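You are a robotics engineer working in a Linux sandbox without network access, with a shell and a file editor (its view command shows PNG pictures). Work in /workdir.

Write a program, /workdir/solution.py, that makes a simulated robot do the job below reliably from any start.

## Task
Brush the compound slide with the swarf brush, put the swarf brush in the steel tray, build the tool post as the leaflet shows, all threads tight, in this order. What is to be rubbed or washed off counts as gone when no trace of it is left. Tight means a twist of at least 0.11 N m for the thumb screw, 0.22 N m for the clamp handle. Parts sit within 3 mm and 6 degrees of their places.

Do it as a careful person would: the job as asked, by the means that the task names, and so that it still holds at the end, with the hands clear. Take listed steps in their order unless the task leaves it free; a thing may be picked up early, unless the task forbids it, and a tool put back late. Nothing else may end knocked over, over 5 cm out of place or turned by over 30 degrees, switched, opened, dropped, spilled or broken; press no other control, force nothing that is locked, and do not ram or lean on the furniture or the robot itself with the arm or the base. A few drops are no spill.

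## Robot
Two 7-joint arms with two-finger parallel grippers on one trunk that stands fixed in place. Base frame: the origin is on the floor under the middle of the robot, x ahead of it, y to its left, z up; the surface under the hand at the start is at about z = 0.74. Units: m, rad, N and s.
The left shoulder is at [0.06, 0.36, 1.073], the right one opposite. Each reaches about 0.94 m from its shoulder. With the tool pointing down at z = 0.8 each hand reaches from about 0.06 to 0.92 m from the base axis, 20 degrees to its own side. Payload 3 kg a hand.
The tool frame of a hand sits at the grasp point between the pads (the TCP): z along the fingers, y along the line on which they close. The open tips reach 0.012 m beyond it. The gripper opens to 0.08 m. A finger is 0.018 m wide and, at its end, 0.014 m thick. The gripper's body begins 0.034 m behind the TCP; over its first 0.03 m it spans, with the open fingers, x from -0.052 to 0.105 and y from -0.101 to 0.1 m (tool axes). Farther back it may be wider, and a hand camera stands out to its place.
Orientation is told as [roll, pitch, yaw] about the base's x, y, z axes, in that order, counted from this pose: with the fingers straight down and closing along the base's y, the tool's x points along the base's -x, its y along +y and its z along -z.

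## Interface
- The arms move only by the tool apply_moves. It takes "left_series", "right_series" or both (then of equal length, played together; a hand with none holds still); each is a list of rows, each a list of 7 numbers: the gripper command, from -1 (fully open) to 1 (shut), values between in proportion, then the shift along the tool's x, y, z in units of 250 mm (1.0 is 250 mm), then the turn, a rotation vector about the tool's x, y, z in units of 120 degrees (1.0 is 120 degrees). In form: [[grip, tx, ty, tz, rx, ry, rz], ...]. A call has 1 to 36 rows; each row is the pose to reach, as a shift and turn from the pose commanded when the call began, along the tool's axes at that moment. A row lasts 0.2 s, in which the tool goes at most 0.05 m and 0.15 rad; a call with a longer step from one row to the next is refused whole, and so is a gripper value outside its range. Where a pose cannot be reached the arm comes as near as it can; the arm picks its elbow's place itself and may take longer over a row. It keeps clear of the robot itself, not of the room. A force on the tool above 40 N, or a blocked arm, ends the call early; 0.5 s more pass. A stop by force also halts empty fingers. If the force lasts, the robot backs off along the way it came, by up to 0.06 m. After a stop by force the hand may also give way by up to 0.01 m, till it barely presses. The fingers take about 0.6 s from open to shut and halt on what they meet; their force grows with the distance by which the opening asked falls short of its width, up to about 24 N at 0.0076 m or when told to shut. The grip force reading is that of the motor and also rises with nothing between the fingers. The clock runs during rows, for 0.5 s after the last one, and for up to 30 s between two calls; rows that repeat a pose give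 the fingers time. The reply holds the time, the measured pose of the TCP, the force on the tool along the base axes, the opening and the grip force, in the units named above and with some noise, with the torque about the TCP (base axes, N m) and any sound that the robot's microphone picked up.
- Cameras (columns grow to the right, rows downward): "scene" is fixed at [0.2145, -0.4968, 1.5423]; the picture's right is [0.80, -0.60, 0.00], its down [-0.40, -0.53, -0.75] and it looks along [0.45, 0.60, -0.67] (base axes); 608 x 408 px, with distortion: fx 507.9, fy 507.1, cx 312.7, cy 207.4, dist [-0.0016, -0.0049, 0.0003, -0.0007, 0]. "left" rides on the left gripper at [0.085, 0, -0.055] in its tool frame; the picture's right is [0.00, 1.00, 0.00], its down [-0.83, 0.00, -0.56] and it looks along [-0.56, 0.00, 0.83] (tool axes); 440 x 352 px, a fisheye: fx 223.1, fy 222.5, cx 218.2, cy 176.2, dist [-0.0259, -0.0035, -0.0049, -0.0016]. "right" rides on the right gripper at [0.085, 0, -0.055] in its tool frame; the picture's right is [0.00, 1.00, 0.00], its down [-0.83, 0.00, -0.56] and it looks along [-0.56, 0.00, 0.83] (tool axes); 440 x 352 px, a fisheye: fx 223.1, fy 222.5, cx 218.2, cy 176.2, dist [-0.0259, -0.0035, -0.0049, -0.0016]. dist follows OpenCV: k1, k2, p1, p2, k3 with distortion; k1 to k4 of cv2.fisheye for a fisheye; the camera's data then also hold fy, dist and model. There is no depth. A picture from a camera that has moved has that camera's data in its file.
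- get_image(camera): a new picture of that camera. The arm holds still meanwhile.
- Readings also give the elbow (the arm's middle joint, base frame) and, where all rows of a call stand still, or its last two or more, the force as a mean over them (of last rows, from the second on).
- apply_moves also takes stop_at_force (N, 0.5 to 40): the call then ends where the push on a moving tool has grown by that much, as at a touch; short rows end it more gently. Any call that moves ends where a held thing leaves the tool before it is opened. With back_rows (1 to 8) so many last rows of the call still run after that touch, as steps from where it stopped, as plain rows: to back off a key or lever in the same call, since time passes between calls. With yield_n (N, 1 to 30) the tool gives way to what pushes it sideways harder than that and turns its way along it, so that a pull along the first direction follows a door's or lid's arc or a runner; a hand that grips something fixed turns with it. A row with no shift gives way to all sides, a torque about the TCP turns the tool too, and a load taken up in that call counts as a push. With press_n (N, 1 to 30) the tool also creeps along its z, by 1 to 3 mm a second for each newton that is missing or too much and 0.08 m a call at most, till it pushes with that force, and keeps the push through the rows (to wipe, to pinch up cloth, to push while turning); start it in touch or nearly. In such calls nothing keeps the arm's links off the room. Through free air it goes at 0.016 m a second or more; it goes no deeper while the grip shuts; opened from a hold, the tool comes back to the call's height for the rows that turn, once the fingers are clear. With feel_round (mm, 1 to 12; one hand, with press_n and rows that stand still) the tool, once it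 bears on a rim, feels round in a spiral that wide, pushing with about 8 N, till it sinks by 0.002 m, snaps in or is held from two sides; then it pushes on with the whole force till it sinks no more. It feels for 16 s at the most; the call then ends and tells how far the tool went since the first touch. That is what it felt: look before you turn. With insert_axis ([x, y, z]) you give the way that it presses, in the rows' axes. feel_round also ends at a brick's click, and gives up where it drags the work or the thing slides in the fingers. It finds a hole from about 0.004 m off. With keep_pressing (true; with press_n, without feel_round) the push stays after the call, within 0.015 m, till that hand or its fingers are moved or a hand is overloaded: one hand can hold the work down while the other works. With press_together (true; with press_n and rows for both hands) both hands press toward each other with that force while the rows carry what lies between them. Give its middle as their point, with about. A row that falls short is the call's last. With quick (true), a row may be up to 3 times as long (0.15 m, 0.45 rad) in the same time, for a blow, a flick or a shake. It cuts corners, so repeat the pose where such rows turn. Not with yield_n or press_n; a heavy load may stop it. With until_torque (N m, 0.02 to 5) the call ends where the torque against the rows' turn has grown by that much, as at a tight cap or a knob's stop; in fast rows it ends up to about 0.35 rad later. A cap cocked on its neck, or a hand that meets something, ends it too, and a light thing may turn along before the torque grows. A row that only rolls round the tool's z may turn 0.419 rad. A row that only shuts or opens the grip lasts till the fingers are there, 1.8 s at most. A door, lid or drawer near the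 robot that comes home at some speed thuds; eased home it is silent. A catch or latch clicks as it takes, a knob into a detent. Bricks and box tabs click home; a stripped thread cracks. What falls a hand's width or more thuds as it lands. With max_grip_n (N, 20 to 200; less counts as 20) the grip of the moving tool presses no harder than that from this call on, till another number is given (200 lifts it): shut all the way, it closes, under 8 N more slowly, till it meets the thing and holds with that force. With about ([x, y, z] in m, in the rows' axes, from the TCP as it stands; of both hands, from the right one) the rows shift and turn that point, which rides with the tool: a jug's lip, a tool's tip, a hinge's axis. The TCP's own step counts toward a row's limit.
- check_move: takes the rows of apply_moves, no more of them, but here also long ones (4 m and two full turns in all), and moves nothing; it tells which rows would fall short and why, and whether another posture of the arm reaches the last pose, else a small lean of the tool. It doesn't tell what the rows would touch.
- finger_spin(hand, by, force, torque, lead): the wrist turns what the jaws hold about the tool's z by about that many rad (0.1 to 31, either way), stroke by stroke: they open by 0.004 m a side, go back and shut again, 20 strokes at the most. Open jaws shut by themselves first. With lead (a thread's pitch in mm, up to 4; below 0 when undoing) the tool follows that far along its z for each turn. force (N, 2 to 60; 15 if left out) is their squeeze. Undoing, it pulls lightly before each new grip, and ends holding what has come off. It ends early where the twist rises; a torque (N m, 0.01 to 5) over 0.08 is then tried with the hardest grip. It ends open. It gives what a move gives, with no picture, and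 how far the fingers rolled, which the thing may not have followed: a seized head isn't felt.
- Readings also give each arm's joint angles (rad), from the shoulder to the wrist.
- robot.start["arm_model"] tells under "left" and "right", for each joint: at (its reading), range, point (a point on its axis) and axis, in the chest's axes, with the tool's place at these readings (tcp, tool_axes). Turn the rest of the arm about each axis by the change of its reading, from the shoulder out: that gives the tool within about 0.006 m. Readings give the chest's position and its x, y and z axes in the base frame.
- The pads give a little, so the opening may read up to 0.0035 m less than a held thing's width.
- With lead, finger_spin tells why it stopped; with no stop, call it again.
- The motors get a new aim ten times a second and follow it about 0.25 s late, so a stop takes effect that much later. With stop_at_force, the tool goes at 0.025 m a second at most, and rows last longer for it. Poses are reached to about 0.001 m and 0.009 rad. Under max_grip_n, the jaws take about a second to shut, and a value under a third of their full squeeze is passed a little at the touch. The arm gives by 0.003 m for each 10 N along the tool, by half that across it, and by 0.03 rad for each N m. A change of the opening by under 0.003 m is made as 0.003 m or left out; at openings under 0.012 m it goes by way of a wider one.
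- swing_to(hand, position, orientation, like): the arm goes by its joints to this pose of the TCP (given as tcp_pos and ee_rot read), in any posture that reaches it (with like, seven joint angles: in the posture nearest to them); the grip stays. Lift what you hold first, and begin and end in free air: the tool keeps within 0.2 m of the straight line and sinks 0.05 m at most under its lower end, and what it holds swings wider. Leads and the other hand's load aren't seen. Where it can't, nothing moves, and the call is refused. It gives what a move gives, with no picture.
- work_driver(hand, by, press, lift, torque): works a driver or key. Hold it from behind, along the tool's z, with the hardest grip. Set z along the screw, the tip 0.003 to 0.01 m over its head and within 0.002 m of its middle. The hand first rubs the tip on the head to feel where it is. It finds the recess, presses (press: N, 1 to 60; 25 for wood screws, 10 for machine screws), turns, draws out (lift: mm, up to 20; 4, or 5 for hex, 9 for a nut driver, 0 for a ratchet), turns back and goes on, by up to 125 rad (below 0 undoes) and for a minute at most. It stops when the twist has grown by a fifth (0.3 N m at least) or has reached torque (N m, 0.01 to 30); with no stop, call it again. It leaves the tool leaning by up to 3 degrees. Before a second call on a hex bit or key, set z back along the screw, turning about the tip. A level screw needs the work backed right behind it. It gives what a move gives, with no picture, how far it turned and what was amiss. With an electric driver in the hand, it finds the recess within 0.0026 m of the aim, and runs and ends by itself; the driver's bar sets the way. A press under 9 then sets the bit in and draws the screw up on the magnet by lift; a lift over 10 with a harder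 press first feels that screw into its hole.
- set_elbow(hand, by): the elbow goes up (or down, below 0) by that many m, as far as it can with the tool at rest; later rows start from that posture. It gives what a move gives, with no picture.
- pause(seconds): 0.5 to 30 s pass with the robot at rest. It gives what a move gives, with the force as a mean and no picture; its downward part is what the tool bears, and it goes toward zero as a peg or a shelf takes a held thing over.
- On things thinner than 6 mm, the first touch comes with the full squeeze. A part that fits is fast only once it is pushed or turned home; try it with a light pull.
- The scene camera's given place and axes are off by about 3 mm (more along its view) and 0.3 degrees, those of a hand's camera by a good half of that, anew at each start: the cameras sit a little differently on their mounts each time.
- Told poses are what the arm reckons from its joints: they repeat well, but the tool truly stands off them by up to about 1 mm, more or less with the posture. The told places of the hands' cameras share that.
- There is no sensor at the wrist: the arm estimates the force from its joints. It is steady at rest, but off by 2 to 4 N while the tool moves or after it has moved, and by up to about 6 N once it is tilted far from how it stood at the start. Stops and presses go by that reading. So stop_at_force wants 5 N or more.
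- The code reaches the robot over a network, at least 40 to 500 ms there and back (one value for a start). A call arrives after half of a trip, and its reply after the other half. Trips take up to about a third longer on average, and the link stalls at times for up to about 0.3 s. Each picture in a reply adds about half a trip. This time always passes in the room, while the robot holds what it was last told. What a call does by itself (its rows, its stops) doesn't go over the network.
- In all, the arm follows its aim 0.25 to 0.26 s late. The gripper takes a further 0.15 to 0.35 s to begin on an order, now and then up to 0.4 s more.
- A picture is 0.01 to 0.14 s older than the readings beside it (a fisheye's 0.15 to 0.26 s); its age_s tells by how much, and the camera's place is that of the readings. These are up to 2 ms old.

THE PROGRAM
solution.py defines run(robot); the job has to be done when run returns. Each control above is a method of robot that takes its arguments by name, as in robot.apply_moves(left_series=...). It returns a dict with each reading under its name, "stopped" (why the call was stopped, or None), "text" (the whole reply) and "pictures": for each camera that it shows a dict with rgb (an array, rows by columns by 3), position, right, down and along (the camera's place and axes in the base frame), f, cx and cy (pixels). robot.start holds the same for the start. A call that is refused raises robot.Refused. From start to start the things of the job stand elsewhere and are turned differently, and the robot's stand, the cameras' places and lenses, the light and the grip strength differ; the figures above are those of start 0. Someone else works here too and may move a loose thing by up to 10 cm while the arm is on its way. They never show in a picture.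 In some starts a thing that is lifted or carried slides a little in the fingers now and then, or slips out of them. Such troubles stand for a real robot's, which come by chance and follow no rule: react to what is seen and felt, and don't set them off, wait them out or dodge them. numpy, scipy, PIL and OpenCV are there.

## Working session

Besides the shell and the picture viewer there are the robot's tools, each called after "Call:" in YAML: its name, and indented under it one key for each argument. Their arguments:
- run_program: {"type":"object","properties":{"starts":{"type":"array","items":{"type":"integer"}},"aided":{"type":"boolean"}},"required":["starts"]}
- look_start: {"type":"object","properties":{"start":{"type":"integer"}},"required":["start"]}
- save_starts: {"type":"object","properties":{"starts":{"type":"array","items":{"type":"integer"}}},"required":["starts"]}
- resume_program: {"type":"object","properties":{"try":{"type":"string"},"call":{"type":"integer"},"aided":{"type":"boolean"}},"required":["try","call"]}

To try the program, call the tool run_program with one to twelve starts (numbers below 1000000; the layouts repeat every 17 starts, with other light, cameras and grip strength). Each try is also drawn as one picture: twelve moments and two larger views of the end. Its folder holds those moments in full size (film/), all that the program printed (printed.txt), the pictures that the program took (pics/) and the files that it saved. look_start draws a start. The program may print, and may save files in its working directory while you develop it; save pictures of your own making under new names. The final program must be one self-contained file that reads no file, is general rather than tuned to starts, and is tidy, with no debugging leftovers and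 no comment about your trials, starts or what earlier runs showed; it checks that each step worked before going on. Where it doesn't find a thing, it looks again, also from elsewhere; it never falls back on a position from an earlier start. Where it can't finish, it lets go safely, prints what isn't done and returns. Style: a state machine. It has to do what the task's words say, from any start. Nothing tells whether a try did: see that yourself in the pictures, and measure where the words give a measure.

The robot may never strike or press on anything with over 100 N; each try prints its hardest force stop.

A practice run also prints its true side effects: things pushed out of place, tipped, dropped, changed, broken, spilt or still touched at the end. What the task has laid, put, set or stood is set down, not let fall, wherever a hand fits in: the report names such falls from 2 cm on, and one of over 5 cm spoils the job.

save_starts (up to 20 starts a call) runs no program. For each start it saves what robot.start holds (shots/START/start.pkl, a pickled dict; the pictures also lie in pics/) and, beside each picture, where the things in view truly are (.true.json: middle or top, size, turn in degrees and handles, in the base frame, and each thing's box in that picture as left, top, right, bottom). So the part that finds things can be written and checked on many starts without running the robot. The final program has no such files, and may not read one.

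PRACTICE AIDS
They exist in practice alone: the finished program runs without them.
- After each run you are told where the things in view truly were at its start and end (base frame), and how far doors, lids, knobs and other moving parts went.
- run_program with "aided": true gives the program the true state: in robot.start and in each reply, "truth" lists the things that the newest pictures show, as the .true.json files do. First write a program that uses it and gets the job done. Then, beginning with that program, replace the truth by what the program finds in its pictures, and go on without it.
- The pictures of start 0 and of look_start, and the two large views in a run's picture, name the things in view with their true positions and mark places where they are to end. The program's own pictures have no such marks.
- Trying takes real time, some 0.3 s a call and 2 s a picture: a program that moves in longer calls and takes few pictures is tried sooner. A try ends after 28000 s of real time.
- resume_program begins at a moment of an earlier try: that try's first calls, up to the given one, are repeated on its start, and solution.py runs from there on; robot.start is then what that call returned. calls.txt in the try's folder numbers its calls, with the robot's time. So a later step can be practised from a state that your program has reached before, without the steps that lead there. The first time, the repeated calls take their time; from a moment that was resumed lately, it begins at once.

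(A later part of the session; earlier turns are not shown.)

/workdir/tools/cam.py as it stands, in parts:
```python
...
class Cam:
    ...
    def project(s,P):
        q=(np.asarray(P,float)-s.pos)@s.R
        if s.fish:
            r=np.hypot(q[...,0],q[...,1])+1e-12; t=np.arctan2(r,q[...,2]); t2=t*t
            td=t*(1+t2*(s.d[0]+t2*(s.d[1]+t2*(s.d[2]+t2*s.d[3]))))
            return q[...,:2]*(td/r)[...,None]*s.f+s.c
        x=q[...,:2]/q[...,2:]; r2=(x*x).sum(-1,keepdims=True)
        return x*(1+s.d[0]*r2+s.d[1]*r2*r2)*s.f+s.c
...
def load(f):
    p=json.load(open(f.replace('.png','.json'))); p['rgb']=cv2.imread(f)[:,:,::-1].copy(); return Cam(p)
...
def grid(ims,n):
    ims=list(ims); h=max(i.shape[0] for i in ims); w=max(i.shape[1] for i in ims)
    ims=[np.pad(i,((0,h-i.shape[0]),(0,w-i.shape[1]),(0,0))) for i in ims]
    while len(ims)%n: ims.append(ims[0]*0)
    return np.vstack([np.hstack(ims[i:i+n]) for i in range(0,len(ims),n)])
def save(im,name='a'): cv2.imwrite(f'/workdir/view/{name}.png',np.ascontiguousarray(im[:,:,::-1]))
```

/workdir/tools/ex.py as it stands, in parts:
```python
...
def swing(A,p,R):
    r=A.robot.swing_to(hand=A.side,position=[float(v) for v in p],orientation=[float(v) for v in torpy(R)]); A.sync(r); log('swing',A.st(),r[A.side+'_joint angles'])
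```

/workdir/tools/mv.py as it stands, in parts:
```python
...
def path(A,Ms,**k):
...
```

View /workdir/view/a.png

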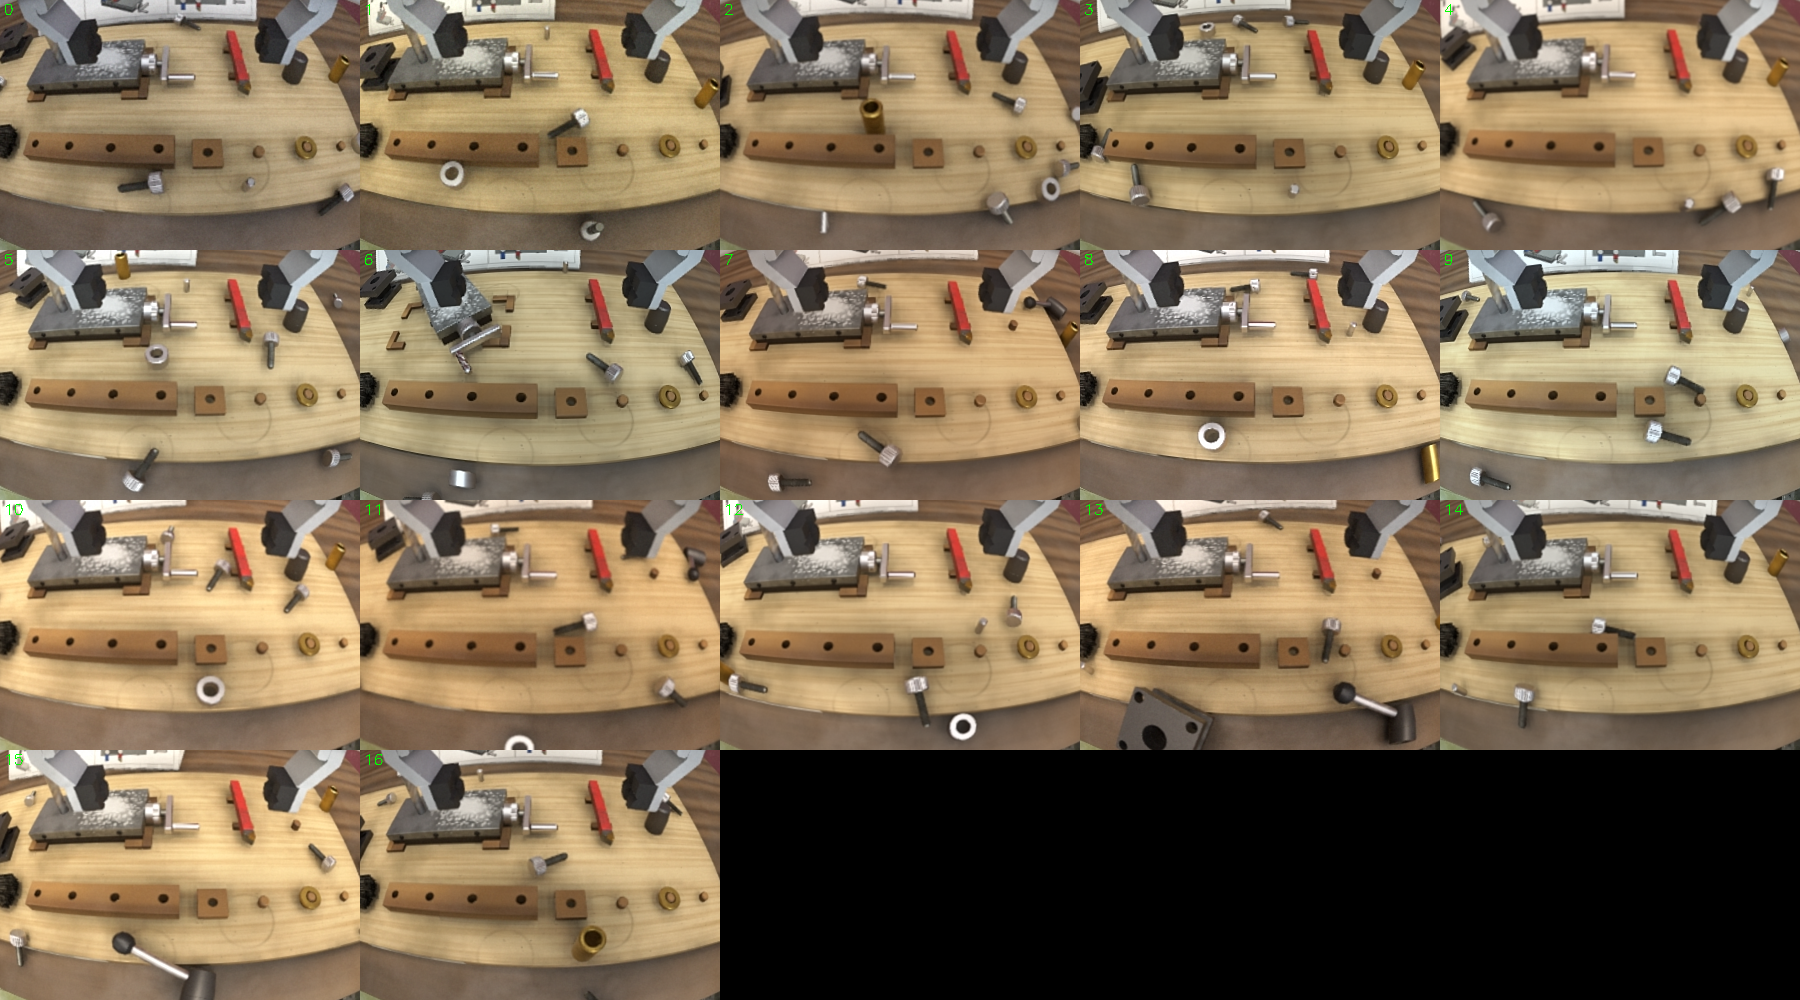

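```bash
cd /workdir; cat > src/a_geometry.py <<'EOF'
"""Brush the compound slide, put the brush in the tray and build the four-way tool post.

Lengths are in mm and angles in degrees, except where they pass to or from the robot.
A pose is a 4 x 4 matrix; most helpers also take stacks of poses.
"""
import itertools
from dataclasses import dataclass, field
from functools import cached_property

import cv2
import numpy as np
from scipy import ndimage
from scipy.spatial.transform import Rotation

inv = np.linalg.inv
norm = np.linalg.norm
UP = np.array([0.0, 0.0, 1.0])


class Setback(Exception):
    """A step did not work out; looking again and trying anew may help."""


# ---------------------------------------------------------------- geometry

def shift(x=0.0, y=0.0, z=0.0):
    pose = np.eye(4)
    pose[:3, 3] = x, y, z
    return pose


def spin(vector):
    """The pose that turns by a rotation vector in radians."""
    pose = np.eye(4)
    pose[:3, :3] = Rotation.from_rotvec(vector).as_matrix()
    return pose


def turn(axis, degrees):
    return spin(np.eye(3)['xyz'.index(axis)] * np.radians(degrees))


def apply(pose, points):
    return np.asarray(points, float) @ np.swapaxes(pose[..., :3, :3], -1, -2) + pose[..., None, :3, 3]


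def point_in(pose, point):
    return pose[..., :3, :3] @ np.asarray(point, float) + pose[..., :3, 3]


def nudged(pose, step):
    """The pose shifted by step[:3] and turned about its own origin by step[3:] (radians)."""
    result = spin(step[3:]) @ pose
    result[:3, 3] = pose[:3, 3] + step[:3]
    return result


def step_between(start, end):
    return np.r_[end[:3, 3] - start[:3, 3], Rotation.from_matrix(end[:3, :3] @ start[:3, :3].T).as_rotvec()]


def unit(vectors):
    return vectors / (norm(vectors, axis=-1, keepdims=True) + 1e-12)


def angle_between(first, second):
    return np.degrees(np.arccos(np.clip(np.sum(unit(first) * unit(second), -1), -1, 1)))


def heading(pose):
    return np.degrees(np.arctan2(pose[1, 0], pose[0, 0]))


def ticks(half, spacing):
    """Evenly spread middles of the pieces of [-half, half]."""
    count = max(1, round(2 * half / spacing))
    return (np.arange(count) + 0.5) * 2 * half / count - half


def circle(radius, spacing):
    angles = ticks(np.pi, min(spacing / radius, 0.55))
    return np.stack([np.cos(angles), np.sin(angles), 0 * angles], 1)


# ---------------------------------------------------------------- shapes

@dataclass
class Shape:
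    """A block, a rod along its z or a ball, with round holes (x, y, radius) through its z faces."""
    form: str
    pose: np.ndarray
    half: np.ndarray
    look: str
    holes: tuple = ()

    def moved(self, pose):
        return Shape(self.form, pose @ self.pose, self.half, self.look, self.holes)

    def corners(self):
        return apply(self.pose, np.array(list(itertools.product((-1, 1), repeat=3))) * self.half)

    def creases(self, spacing):
        """Rows of point, tangent and the two face normals along the sharp edges."""
        rows, axes = [], np.eye(3)
        if self.form == 'block':
            for i, a, b in itertools.product(range(3), (-1, 1), (-1, 1)):
                first, second = a * axes[i - 1], b * axes[i - 2]
                rows += [((first + second) * self.half + t * axes[i], axes[i], first, second)
                         for t in ticks(self.half[i], spacing)]
        for face in (UP, -UP):
            if self.form == 'rod':
                rows += [((out + face) * self.half, np.cross(UP, out), out, face)
                         for out in circle(self.half[0], spacing)]
            for x, y, radius in self.holes:
                rows += [((x, y, 0) + out * radius + face * self.half, np.cross(UP, out), face, face)
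                         for out in circle(radius, spacing)]
        return self._placed(np.reshape(rows, (-1, 4, 3)))

    def limbs(self, eye, spacing):
        """Rows like those of creases where a round surface turns away from the eye."""
        eye, radius = point_in(inv(self.pose), eye), self.half[0]
        toward = eye * (1, 1, self.form == 'ball')
        if self.form == 'block' or norm(toward) <= radius:
            return np.zeros((0, 4, 3))
        cosine, toward = radius / norm(toward), unit(toward)
        side = unit(np.cross(toward + (1e-6, 0, 0), UP))
        if self.form == 'rod':
            outs = cosine * toward + np.sqrt(1 - cosine ** 2) * np.array([side, -side])
            rows = [(out * radius + t * UP, UP, out + toward, out - toward)
                    for out in outs for t in ticks(self.half[2], spacing)]
        else:
            ring = circle(radius, spacing) @ [side, np.cross(toward, side), toward]
            rows = [(out * radius, np.cross(toward, out), out + toward, out - toward)
                    for out in cosine * toward + np.sqrt(1 - cosine ** 2) * ring]
        return self._placed(np.array(rows))

    def skin(self, spacing):
        """Rows of point and normal all over the surface; a normal is as long as its patch is large."""
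        rows, axes, (radius, _, height) = [], np.eye(3), self.half
        if self.form == 'ball':
            rings = [(np.sqrt(1 - z * z), z) for z in ticks(1, spacing / radius)]
            outs = [out * wide + z * UP for wide, z in rings for out in circle(radius, spacing)]
            rows = [(out * radius, out * 4 * np.pi * radius ** 2 / len(outs)) for out in outs]
        elif self.form == 'rod':
            spots = list(itertools.product(circle(radius, spacing), ticks(height, spacing)))
            rows = [(out * radius + z * UP, out * 4 * np.pi * radius * height / len(spots)) for out, z in spots]
        for i in {'block': (0, 1, 2), 'rod': (2,), 'ball': ()}[self.form]:
            spots = list(itertools.product(ticks(self.half[i - 2], spacing), ticks(self.half[i - 1], spacing)))
            area = 4 * self.half[i - 1] * self.half[i - 2] / len(spots)
            for (u, v), sign in itertools.product(spots, (-1, 1)):
                open_here = i == 2 and any(np.hypot(u - x, v - y) < hole for x, y, hole in self.holes)
                if not open_here and (self.form == 'block' or np.hypot(u, v) < radius):
                    rows.append((u * axes[i - 2] + v * axes[i - 1] + sign * axes[i] * self.half, sign * area * axes[i]))
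        return self._placed(np.reshape(rows, (-1, 2, 3)))

    def _placed(self, rows):
        rows = rows @ self.pose[:3, :3].T
        rows[:, 0] += self.pose[:3, 3]
        return rows

    def span(self, origins, directions):
        """How far along each ray the shape begins and ends; it is missed where the end comes first."""
        start = (origins - self.pose[:3, 3]) @ self.pose[:3, :3]
        way = directions @ self.pose[:3, :3] + 1e-9
        near, far = -np.inf, np.inf
        for i in {'block': (0, 1, 2), 'rod': (2,), 'ball': ()}[self.form]:
            middle, width = -start[..., i] / way[..., i], np.abs(self.half[i] / way[..., i])
            near, far = np.maximum(near, middle - width), np.minimum(far, middle + width)
        if self.form != 'block':
            curved = np.array([1.0, 1.0, self.form == 'ball'])
            a, b, c = (way * way) @ curved, (way * start) @ curved, (start * start) @ curved - self.half[0] ** 2
            square = b * b - a * c
            width = np.where(square > 0, np.sqrt(np.abs(square)), -np.inf)
            near, far = np.maximum(near, (-b - width) / a), np.minimum(far, (-b + width) / a)
        return near, far

    def distance(self, points):
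        """Distance from the surface, below zero inside."""
        local = np.abs((points - self.pose[:3, 3]) @ self.pose[:3, :3])
        if self.form == 'ball':
            return norm(local, axis=-1) - self.half[0]
        beyond = local - self.half
        if self.form == 'rod':
            beyond = np.stack([np.hypot(local[..., 0], local[..., 1]) - self.half[0], beyond[..., 2]], -1)
        return norm(np.maximum(beyond, 0), axis=-1) + np.minimum(beyond.max(-1), 0)


def block(xs, ys, zs, look, holes=()):
    limits = np.array([xs, ys, zs], float)
    middle = limits.mean(1)
    holes = tuple((x - middle[0], y - middle[1], radius) for x, y, radius in holes)
    return Shape('block', shift(*middle), np.abs(limits[:, 1] - middle), look, holes)


def rod(start, end, radius, look, bore=0.0):
    start, end = np.array(start, float), np.array(end, float)
    pose = shift(*(start + end) / 2)
    pose[:3, :3] = Rotation.align_vectors([end - start], [UP])[0].as_matrix()
    return Shape('rod', pose, np.array([radius, radius, norm(end - start) / 2]), look, ((0, 0, bore),) if bore else ())


def post(zs, radius, look, bore=0.0, at=(0, 0)):
    return rod((*at, zs[0]), (*at, zs[1]), radius, look, bore)


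def ball(middle, radius, look):
    return Shape('ball', shift(*middle), np.full(3, float(radius)), look)
EOF
python3 -c "
import sys; sys.path.insert(0,'tools')
from cam import *
import pickle
ims=[]
for L in (7,13):
    yc,d=pickle.load(open(f'data/L{L}.pkl','rb'))
    st=[];ws=[]
    for s,p,t in d:
        c=Cam(p); a,b=np.meshgrid((np.arange(1700)-850+.5)*0.0006,(np.arange(750)-375+.5)*0.0006)
        P=np.array([0.745,yc-0.03,0.755])+a[...,None]*np.array([0,-1,0])+b[...,None]*np.array([-1,0,0])
        uv=c.project(P).astype(np.float32); im=cv2.remap(c.rgb,uv[...,0],uv[...,1],cv2.INTER_CUBIC)
        w=np.linalg.norm(P-c.pos,axis=-1)+10*((uv[...,1]>218)|(uv[...,1]<2)|(np.hypot(uv[...,0]-218,uv[...,1]-176)>215))
        st.append(im); ws.append(w)
    k=np.argmin(ws,0); ims.append(np.take_along_axis(np.array(st),k[None,...,None],0)[0])
save(grid(ims,1))"
```

```text
(no output)
```

View /workdir/view/a.png

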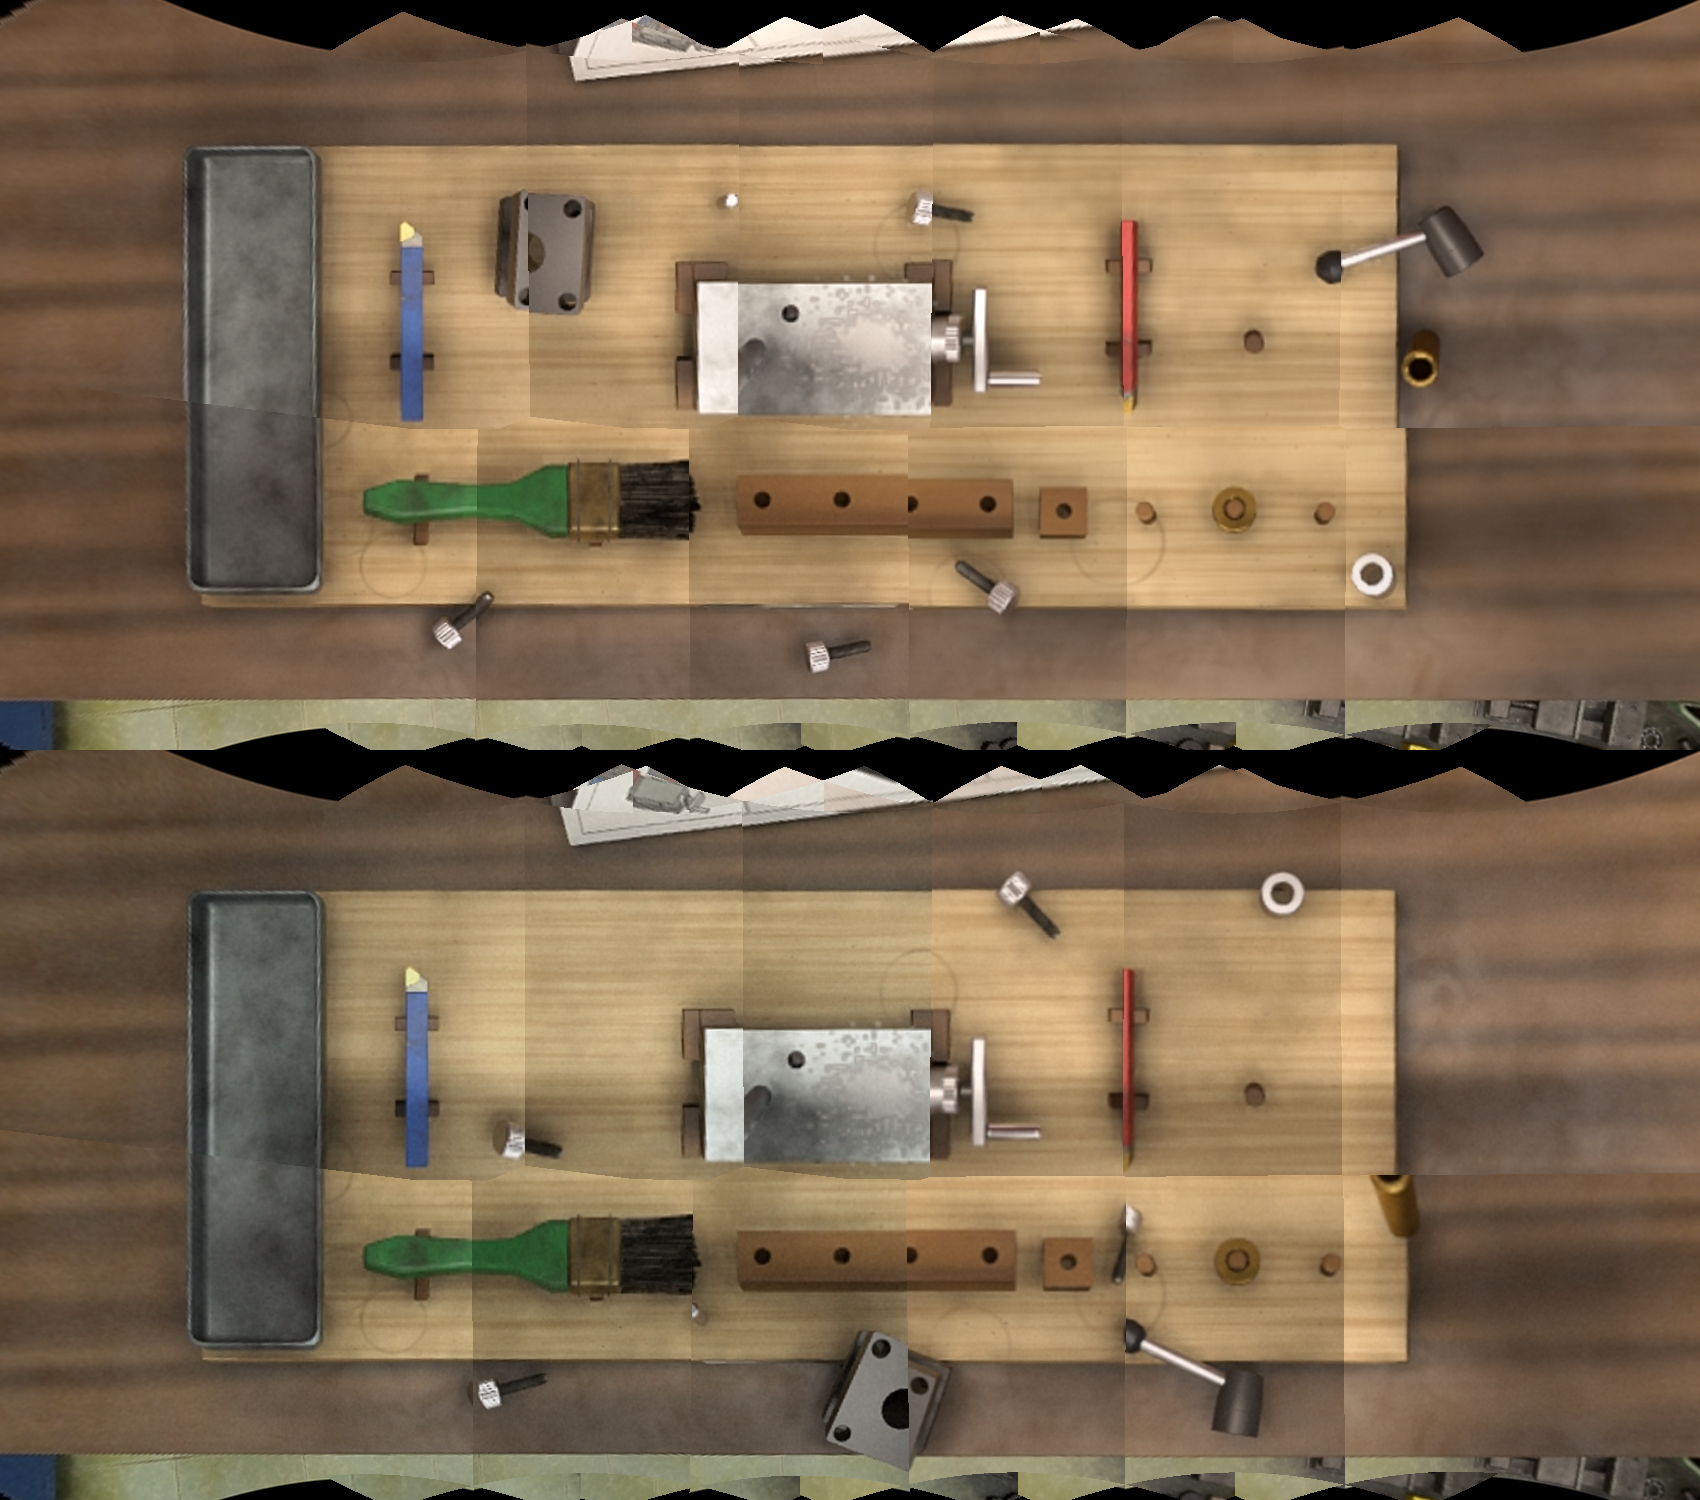

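```bash
cd /workdir; cat > src/b_things.py <<'EOF'


# ---------------------------------------------------------------- the things of the job

@dataclass(eq=False)
class Kind:
    """The build of one sort of thing, in its own frame: z up when it stands as it is meant to."""
    name: str
    shapes: list
    spacing: float = 3.0

    @cached_property
    def creases(self):
        return np.concatenate([shape.creases(self.spacing) for shape in self.shapes])

    @cached_property
    def skin(self):
        """Surface points, their normals and the look at each."""
        patches = [shape.skin(self.spacing) for shape in self.shapes]
        looks = np.repeat([shape.look for shape in self.shapes], [len(rows) for rows in patches])
        points, normals = np.concatenate(patches).transpose(1, 0, 2)
        bare = np.min([shape.distance(points + 0.3 * unit(normals)) for shape in self.shapes], 0) > 0
        return points[bare], normals[bare], looks[bare]

    @cached_property
    def radius(self):
        return max(norm(shape.corners(), axis=1).max() for shape in self.shapes)


@dataclass(eq=False)
class Thing:
    kind: Kind
    pose: np.ndarray

    @property
    def place(self):
        return self.pose[:3, 3]

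    def shapes(self):
        return [shape.moved(self.pose) for shape in self.kind.shapes]

    def outline(self, eye):
        """Rows of point, tangent and two normals along all lines that may show as edges."""
        eye = point_in(inv(self.pose), eye)
        rows = np.concatenate([self.kind.creases] + [s.limbs(eye, self.kind.spacing) for s in self.kind.shapes])
        rows = rows @ self.pose[:3, :3].T
        rows[:, 0] += self.place
        return rows


def board_shapes():
    shapes = [block((-140, 140), (-360, 360), (-15, 0), 'board'),
              block((-98, -72), (-126, 35), (0, 15), 'fixture', [(*at, 4.5) for at in RACK_HOLES]),
              block((-98, -72), (-169, -143), (0, 7), 'fixture', [(*PIN_STAND, 4.5)])]
    shapes += [post((0, 7), 5, 'fixture', at=at) for at in PEGS]
    for x, y in itertools.product((-1, 1), repeat=2):
        shapes += [block((25 + 16 * x, 25 + 44 * x), (-10 + 76 * y, -10 + 84 * y), (0, 5), 'fixture'),
                   block((25 + 36 * x, 25 + 44 * x), (-10 + 56 * y, -10 + 76 * y), (0, 5), 'fixture')]
    for (x, y), along in itertools.product(((35, 232), (40, -200)), (-25, 25)):
        shapes.append(block((x + along - 4, x + along + 4), (y - 13, y + 13), (0, 7), 'fixture'))
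    return shapes + [block((-105, -65), (y - 4, y + 4), (0, 6), 'fixture') for y in (122, 227)]


def turning_tool(colour):
    return Kind(f'{colour} tool', [block((-52, 44), (-6, 6), (-6, 6), colour),
                                   block((44, 56), (-5, 6), (-6, 6), 'tip')], 4)


RACK_HOLES = [(-85, 20), (-85, -24), (-85, -67), (-85, -111)]
PIN_STAND = (-85, -156)
PEGS = [(-85, -206), (-85, -258), (-85, -313), (22, -275)]
PIN_HOLE = (-19, 19)
SCREW_HOLES = [(22.5, 22.5), (-22.5, -22.5), (22.5, -22.5), (-22.5, 22.5)]

BOARD = Kind('board', board_shapes(), 7)
TRAY = Kind('tray', [block((-136, 136), (-37, 37), (0, 4), 'tray')]
            + [block((-130, 130), (34 * side, 37 * side), (4, 18), 'tray') for side in (-1, 1)]
            + [block((133 * side, 136 * side), (-31, 31), (4, 18), 'tray') for side in (-1, 1)], 8)
SLIDE = Kind('compound slide', [
    block((-105, 45), (-35, 35), (-15, 0), 'slide', [(*PIN_HOLE, 4.5)]),
    block((-105, 45), (-33, 33), (-26, -15), 'dark'),
    post((0, 71), 6, 'chrome'),
    rod((-105, 0, -12), (-120, 0, -12), 12, 'chrome'),
    block((-135, -129), (-27, 27), (-16, -8), 'chrome'),
    rod((-135, -21, -12), (-165, -21, -12), 4, 'chrome')], 5)
BRUSH = Kind('swarf brush', [
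    block((46, 100), (-19, 19), (-6, 6), 'bristle'),
    block((18, 46), (-19.5, 19.5), (-7, 7), 'ferrule'),
    block((0, 18), (-19, 19), (-6, 6), 'green'),
    block((-100, 0), (-10, 10), (-6, 6), 'green')], 5)
PIN = Kind('index pin', [post((-10.5, 10.5), 4, 'chrome')], 2)
SLEEVE = Kind('centre sleeve', [post((-21, 21), 10, 'brass', 6.5)])
TURRET = Kind('tool turret', [
    block((-29, 29), (-29, 29), (-21, -10), 'dark'),
    block((-15, 15), (-15, 15), (-10, 7), 'dark'),
    block((-29, 29), (-29, 29), (7, 21), 'dark', [(0, 0, 10.5)] + [(*at, 4) for at in SCREW_HOLES])], 4)
RED_TOOL, BLUE_TOOL = turning_tool('red'), turning_tool('blue')
SCREW = Kind('thumb screw', [post((-6, 6), 9, 'chrome'), post((-36, -6), 3.5, 'dark')], 2.5)
WASHER = Kind('thrust washer', [post((-2, 2), 13, 'brass', 6.5)], 2.5)
COLLAR = Kind('spacing collar', [post((-7, 7), 12, 'chrome', 6.5)], 2.5)
HANDLE = Kind('clamp handle', [
    post((-18, 18), 13.5, 'dark'),
    rod((12, 0, 11), (62, 0, 24), 4, 'chrome'),
    ball((70, 0, 26), 9.5, 'dark')])
EOF
cat > src/c_camera.py <<'EOF'


# ---------------------------------------------------------------- cameras

class Lens:
    """A hand's fisheye camera, and how it truly sits on its mount."""

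    def __init__(self, picture):
        self.focus = np.array([picture['f'], picture['fy']])
        self.centre = np.array([picture['cx'], picture['cy']])
        self.bend = np.r_[np.array(picture['dist'])[::-1], 1]
        self.pose = np.eye(4)
        height, width = picture['rgb'].shape[:2]
        flat = (np.dstack(np.meshgrid(np.arange(width), np.arange(height))) - self.centre) / self.focus
        angles = np.linspace(0, 1.25, 200)
        off = np.interp(norm(flat, axis=-1, keepdims=True), angles * np.polyval(self.bend, angles ** 2), angles)
        self.rays = np.dstack([unit(flat) * np.sin(off), np.cos(off)])
        self.usable = (picture['rgb'][..., 0] >= 0) & (off[..., 0] < 1.0)

    def project(self, points):
        aside = np.hypot(points[..., :1], points[..., 1:2]) + 1e-9
        off = np.minimum(np.arctan2(aside, points[..., 2:]), 1.3)
        return points[..., :2] * (off * np.polyval(self.bend, off * off) / aside) * self.focus + self.centre


def sample(image, pixels, outside=0.0):
    """The image's values at pixel places of any shape, interpolated."""
    flat = np.ascontiguousarray(pixels, np.float32).reshape(-1, 2)
    padded = np.zeros((len(flat) // 1024 + 1, 1024, 2), np.float32)
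    padded.reshape(-1, 2)[:len(flat)] = flat
    values = cv2.remap(image, padded, None, cv2.INTER_LINEAR, borderValue=(outside,) * 3)
    return values.reshape(-1, *image.shape[2:])[:len(flat)].reshape(pixels.shape[:-1] + image.shape[2:])


class View:
    """One picture of a hand's camera; hand is the gripper as it stood, which hides part of the room."""

    def __init__(self, picture, lens, hand):
        self.lens, self.hand = lens, hand
        self.told = shift(*np.array(picture['position']) * 1000)
        self.told[:3, :3] = Rotation.from_matrix(np.array([picture[k] for k in ('right', 'down', 'along')]).T).as_matrix()
        self.rgb = cv2.GaussianBlur(picture['rgb'].astype(np.float32), (0, 0), 0.6)

    @property
    def pose(self):
        return self.told @ self.lens.pose

    @property
    def eye(self):
        return self.pose[:3, 3]

    def project(self, points):
        pose = self.pose
        return self.lens.project((points - pose[:3, 3]) @ pose[:3, :3])

    def gradients(self, points):
        """How the pixel of each point moves with its x, y and z: shape (..., 3, 2)."""
        return (self.project(points[..., None, :] + 0.1 * np.eye(3)) - self.project(points)[..., None, :]) / 0.1

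    def shows(self, points, things):
        """Which points lie in the picture with none of the things in front of them."""
        shown = sample(self.lens.usable.astype(np.float32), self.project(points)) > 0.99
        if not shown.any():
            return shown
        reach = norm(self.eye - points, axis=1)
        ways = (self.eye - points) / reach[:, None]
        for shape in (shape for thing in [self.hand, *things] for shape in thing.shapes()):
            toward = shape.pose[:3, 3] - self.eye
            close = shown & (toward @ toward - (ways @ toward) ** 2 < shape.half @ shape.half)
            if close.any():
                near, far = shape.span(points[close], ways[close])
                shown[close] = ~((near < far) & (far > 0) & (near < reach[close] - 20))
        return shown
EOF
cat > src/d_fit.py <<'EOF'


# ---------------------------------------------------------------- fitting models to pictures

@dataclass
class Edges:
    """Points of a thing's outline in one view, with the picture's edges found across each."""
    points: np.ndarray
    slopes: np.ndarray
    offsets: np.ndarray
    strengths: np.ndarray

    def match(self, moved, width):
        """For an outline moved by so many pixels: where the edges near it lie, and how sure that is."""
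        weights = self.strengths * np.exp(-0.5 * ((self.offsets - moved[:, None]) / width) ** 2)
        total = weights.sum(1) + 1e-9
        return (weights * self.offsets).sum(1) / total, total / (total + 0.5)


def find_edges(view, thing, things, reach):
    points, tangents, first, second = thing.outline(view.eye).transpose(1, 0, 2)
    facing = np.array([np.sum(normal * (view.eye - points), 1) > 0 for normal in (first, second)])
    outward = unit(first + second)
    keep = facing.any(0)
    keep[keep] = view.shows((points + 0.4 * outward)[keep], things)
    points, tangents, outward = points[keep], tangents[keep], outward[keep]
    gradients = view.gradients(points)
    along = np.einsum('ni,nij->nj', tangents, gradients)
    across = unit(along[:, ::-1] * (1, -1))
    across *= np.where(np.einsum('ni,nij,nj->n', outward, gradients, across) < 0, -1, 1)[:, None]
    steps = np.arange(-reach - 1.0, reach + 1.1, 0.5)
    lines = view.project(points)[:, None] + steps[:, None] * across[:, None]
    profile = sum(sample(view.rgb, lines + side * unit(along)[:, None]) for side in (-0.8, 0.8))
    level = profile.mean((1, 2))[:, None] + 100
    rise = norm(profile[:, 2:] - profile[:, :-2], axis=2) / level
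    before, peak, after = rise[:, :-2], rise[:, 1:-1], rise[:, 2:]
    offsets = steps[2:-2] + 0.25 * np.clip((after - before) / np.maximum(2 * peak - before - after, 1e-6), -1, 1)
    strengths = (peak > before) * (peak >= after) * peak ** 2 / (peak ** 2 + 0.08 ** 2)
    strengths *= np.minimum(norm(along, axis=1) / 0.5, 1)[:, None]
    return Edges(points, np.einsum('nij,nj->ni', gradients, across), offsets, strengths)


FREE = np.array([8, 8, 8, 0.3, 0.3, 0.3])
LEVEL = np.array([8, 8, 0.05, 0.001, 0.001, 0.3])
MOUNT = np.array([1.5, 1.5, 1.5, 0.005, 0.005, 0.005])


def fit(slack, views, others, reaches=(5, 3, 2)):
    """Move things and lenses until outlines lie on the pictures' edges.

    slack gives for each how far it is likely off: three shifts and three turns, or a 6 x 6 covariance.
    Returns the share of the outlines that has found an edge.
    """
    movers = list(slack)
    slots = {mover: slice(6 * i, 6 * i + 6) for i, mover in enumerate(movers)}
    anchors = {mover: mover.pose if isinstance(mover, Thing) else np.eye(4) for mover in movers}
    things = [mover for mover in movers if isinstance(mover, Thing)]
    scene = things + [thing for thing in others if thing not in slack]
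    stiffness = np.zeros((6 * len(movers),) * 2)
    for mover, spread in slack.items():
        stiffness[slots[mover], slots[mover]] = inv(np.diag(spread ** 2) if spread.ndim == 1 else spread)
    for reach in reaches:
        found, blocks = [], []
        for view, thing in itertools.product(views, things):
            edges = find_edges(view, thing, scene, reach)
            rows = np.zeros((len(edges.points), len(stiffness)))
            rows[:, slots[thing]] = np.c_[edges.slopes, np.cross(edges.points - thing.place, edges.slopes)]
            if view.lens in slack:
                axes, turning = view.told[:3, :3], np.cross(edges.points - view.eye, edges.slopes)
                rows[:, slots[view.lens]] = -np.c_[edges.slopes @ axes, turning @ axes]
            found.append(edges)
            blocks.append(rows)
        edges = Edges(*(np.concatenate([getattr(e, name) for e in found]) for name in Edges.__annotations__))
        rows, step = np.concatenate(blocks), np.zeros(len(stiffness))
        if not len(rows):
            return 0.0
        strayed = np.concatenate([step_between(anchors[mover], mover.pose) for mover in movers])
        for width in np.geomspace(0.6 * reach, max(0.2 * reach, 0.6), 10):
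            targets, sureness = edges.match(rows @ step, width)
            weighted = rows.T * sureness / 4
            step = np.linalg.solve(weighted @ rows + stiffness, weighted @ targets - stiffness @ strayed)
        for mover in movers:
            mover.pose = nudged(mover.pose, step[slots[mover]])
    return 1.5 * edges.match(rows @ step, 0.7)[1].mean()
EOF
cat > src/e_hand.py <<'EOF'


# ---------------------------------------------------------------- the gripper

def hand_kind(opening):
    """The gripper in its tool frame, with the fingers so far apart."""
    shapes = [block((-20.5, 20.5), (-101, 101), (-107, -34), 'hand'),
              block((-52, -20), (-15, 15), (-78, -45), 'hand')]
    for side in (-1, 1):
        inner = opening / 2
        slant = block((-9, 9), (-6, 6), (-15, 15), 'hand').moved(shift(0, side * (inner + 14), -14) @ turn('x', 35 * side))
        shapes += [block((-9, 9), (side * inner, side * (inner + 14)), (-9, 12.2), 'hand'), slant,
                   block((-10, 10), (side * (inner + 10), side * (inner + 27)), (-34, -24), 'hand')]
    return Kind('hand', shapes, 4)
EOF
cat > tools/dev.py <<'EOF'
import sys,glob,pickle,json,time,os
exec(''.join(open(f).read() for f in sorted(glob.glob('/workdir/src/[a-y]_*.py'))))
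np.set_printoptions(precision=2,suppress=True,linewidth=170)
def grid(ims,n):
    ims=list(ims); h=max(i.shape[0] for i in ims); w=max(i.shape[1] for i in ims)
    ims=[np.pad(i,((0,h-i.shape[0]),(0,w-i.shape[1]),(0,0))) for i in ims]
    while len(ims)%n: ims.append(ims[0]*0)
    return np.vstack([np.hstack(ims[i:i+n]) for i in range(0,len(ims),n)])
def save(im,name='a'): cv2.imwrite(f'/workdir/view/{name}.png',np.ascontiguousarray(np.clip(im,0,255).astype(np.uint8)[:,:,::-1]))
CAM=np.eye(4); CAM[:3,3]=85,0,-55; _a=np.radians(34.2); CAM[:3,:3]=np.array([[0,1,0],[-np.cos(_a),0,-np.sin(_a)],[-np.sin(_a),0,np.cos(_a)]]).T
def mkview(p,lens,opening=80):
    v=View(p,lens,None); v.hand=Thing(hand_kind(opening),v.told@inv(CAM)); v.raw=p['rgb']; return v
def loadpic(f):
    p=json.load(open(f.replace('.png','.json'))); p['rgb']=cv2.imread(f)[:,:,::-1].copy(); return p
def survey(L):
    yc,d=pickle.load(open(f'/workdir/data/L{L}.pkl','rb'))
    lenses={s:Lens(p) for s,p,t in d[:2]}
    truth={}
    for s,p,t in d:
        for x in (t['things'] if isinstance(t,dict) else t):
            if 'centre' in x: truth[(x['name'],tuple(np.round(x['centre'],2)))]=x
    return yc*1000,lenses,[mkview(p,lenses[s]) for s,p,t in d],list(truth.values())
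def overlay(v,things,scene=None,centre=None,half=40,scale=4,edges=False):
    scene=things if scene is None else scene
    if centre is None: x0,y0,w,h=0,0,440,352
    else:
        c=v.project(np.array(centre,float)); x0,y0=int(c[0])-half,int(c[1])-half; w=h=2*half
    M=np.array([[scale,0,-x0*scale+scale/2-.5],[0,scale,-y0*scale+scale/2-.5]],float)
    im=cv2.warpAffine(getattr(v,'raw',v.rgb).astype(np.uint8),M,(int(w*scale),int(h*scale)),flags=cv2.INTER_CUBIC)
    for t in things:
        if t is v.hand:
            P=np.concatenate([s.creases(2)[:,0] for s in t.shapes()])
        else: P=find_edges(v,t,scene,2).points
        for u in v.project(P)@M[:,:2].T+M[:,2]: cv2.circle(im,(int(u[0]*8),int(u[1]*8)),8 if scale>2 else 4,(0,255,255),-1,cv2.LINE_AA,3)
    return im
EOF
cat > /tmp/t1.py <<'EOF'
exec(open('/workdir/tools/dev.py').read())
for L in (7,13,3,8):
    yc,lenses,views,truth=survey(L)
    board=Thing(BOARD,shift(745,yc,755)); slide=Thing(SLIDE,shift(770,yc+20,781)@turn('z',90))
    t=time.time()
    q=fit({board:LEVEL,slide:LEVEL,**{l:MOUNT for l in lenses.values()}},views,[],(8,5,3,2))
    print(L,round(q,2),round(time.time()-t,1),board.place-[0,yc,0],heading(board.pose).round(2),slide.place-[0,yc,0],heading(slide.pose).round(2),[step_between(np.eye(4),l.pose)*[1,1,1,57,57,57] for l in lenses.values()])
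save(grid([overlay(v,[board,slide,v.hand],[board,slide],scale=2) for v in (views[1],views[4],views[6],views[3])],2))
EOF
python3 /tmp/t1.py
```

```text
7 0.66 0.3 [745.3    0.49 755.  ] -0.01 [770.8   19.99 781.  ] 90.17 [array([ 0.88, -1.35, -2.98, -0.06, -0.18,  0.09]), array([ 2.51,  0.21, -4.57, -0.17,  0.04, -0.15])]
13 0.66 0.3 [744.87  -0.66 755.  ] -0.07 [770.65  18.65 781.  ] 89.93 [array([-1.34, -0.42, -0.14, -0.29,  0.02,  0.18]), array([ 3.59, -0.34,  1.81, -0.18, -0.01,  0.04])]
3 0.6 0.3 [744.77   0.12 755.01] 0.02 [770.65  19.55 780.99] 90.08 [array([-0.76,  1.11,  0.93, -0.39,  0.19, -0.08]), array([ 1.53,  0.2 , -0.55, -0.23,  0.03,  0.06])]
8 0.65 0.3 [745.35   0.38 755.  ] -0.03 [770.91  19.48 781.  ] 89.91 [array([-0.08, -1.81,  2.33, -0.06,  0.19,  0.06]), array([ 1.55, -1.2 , -0.84, -0.16, -0.04, -0.11])]
```

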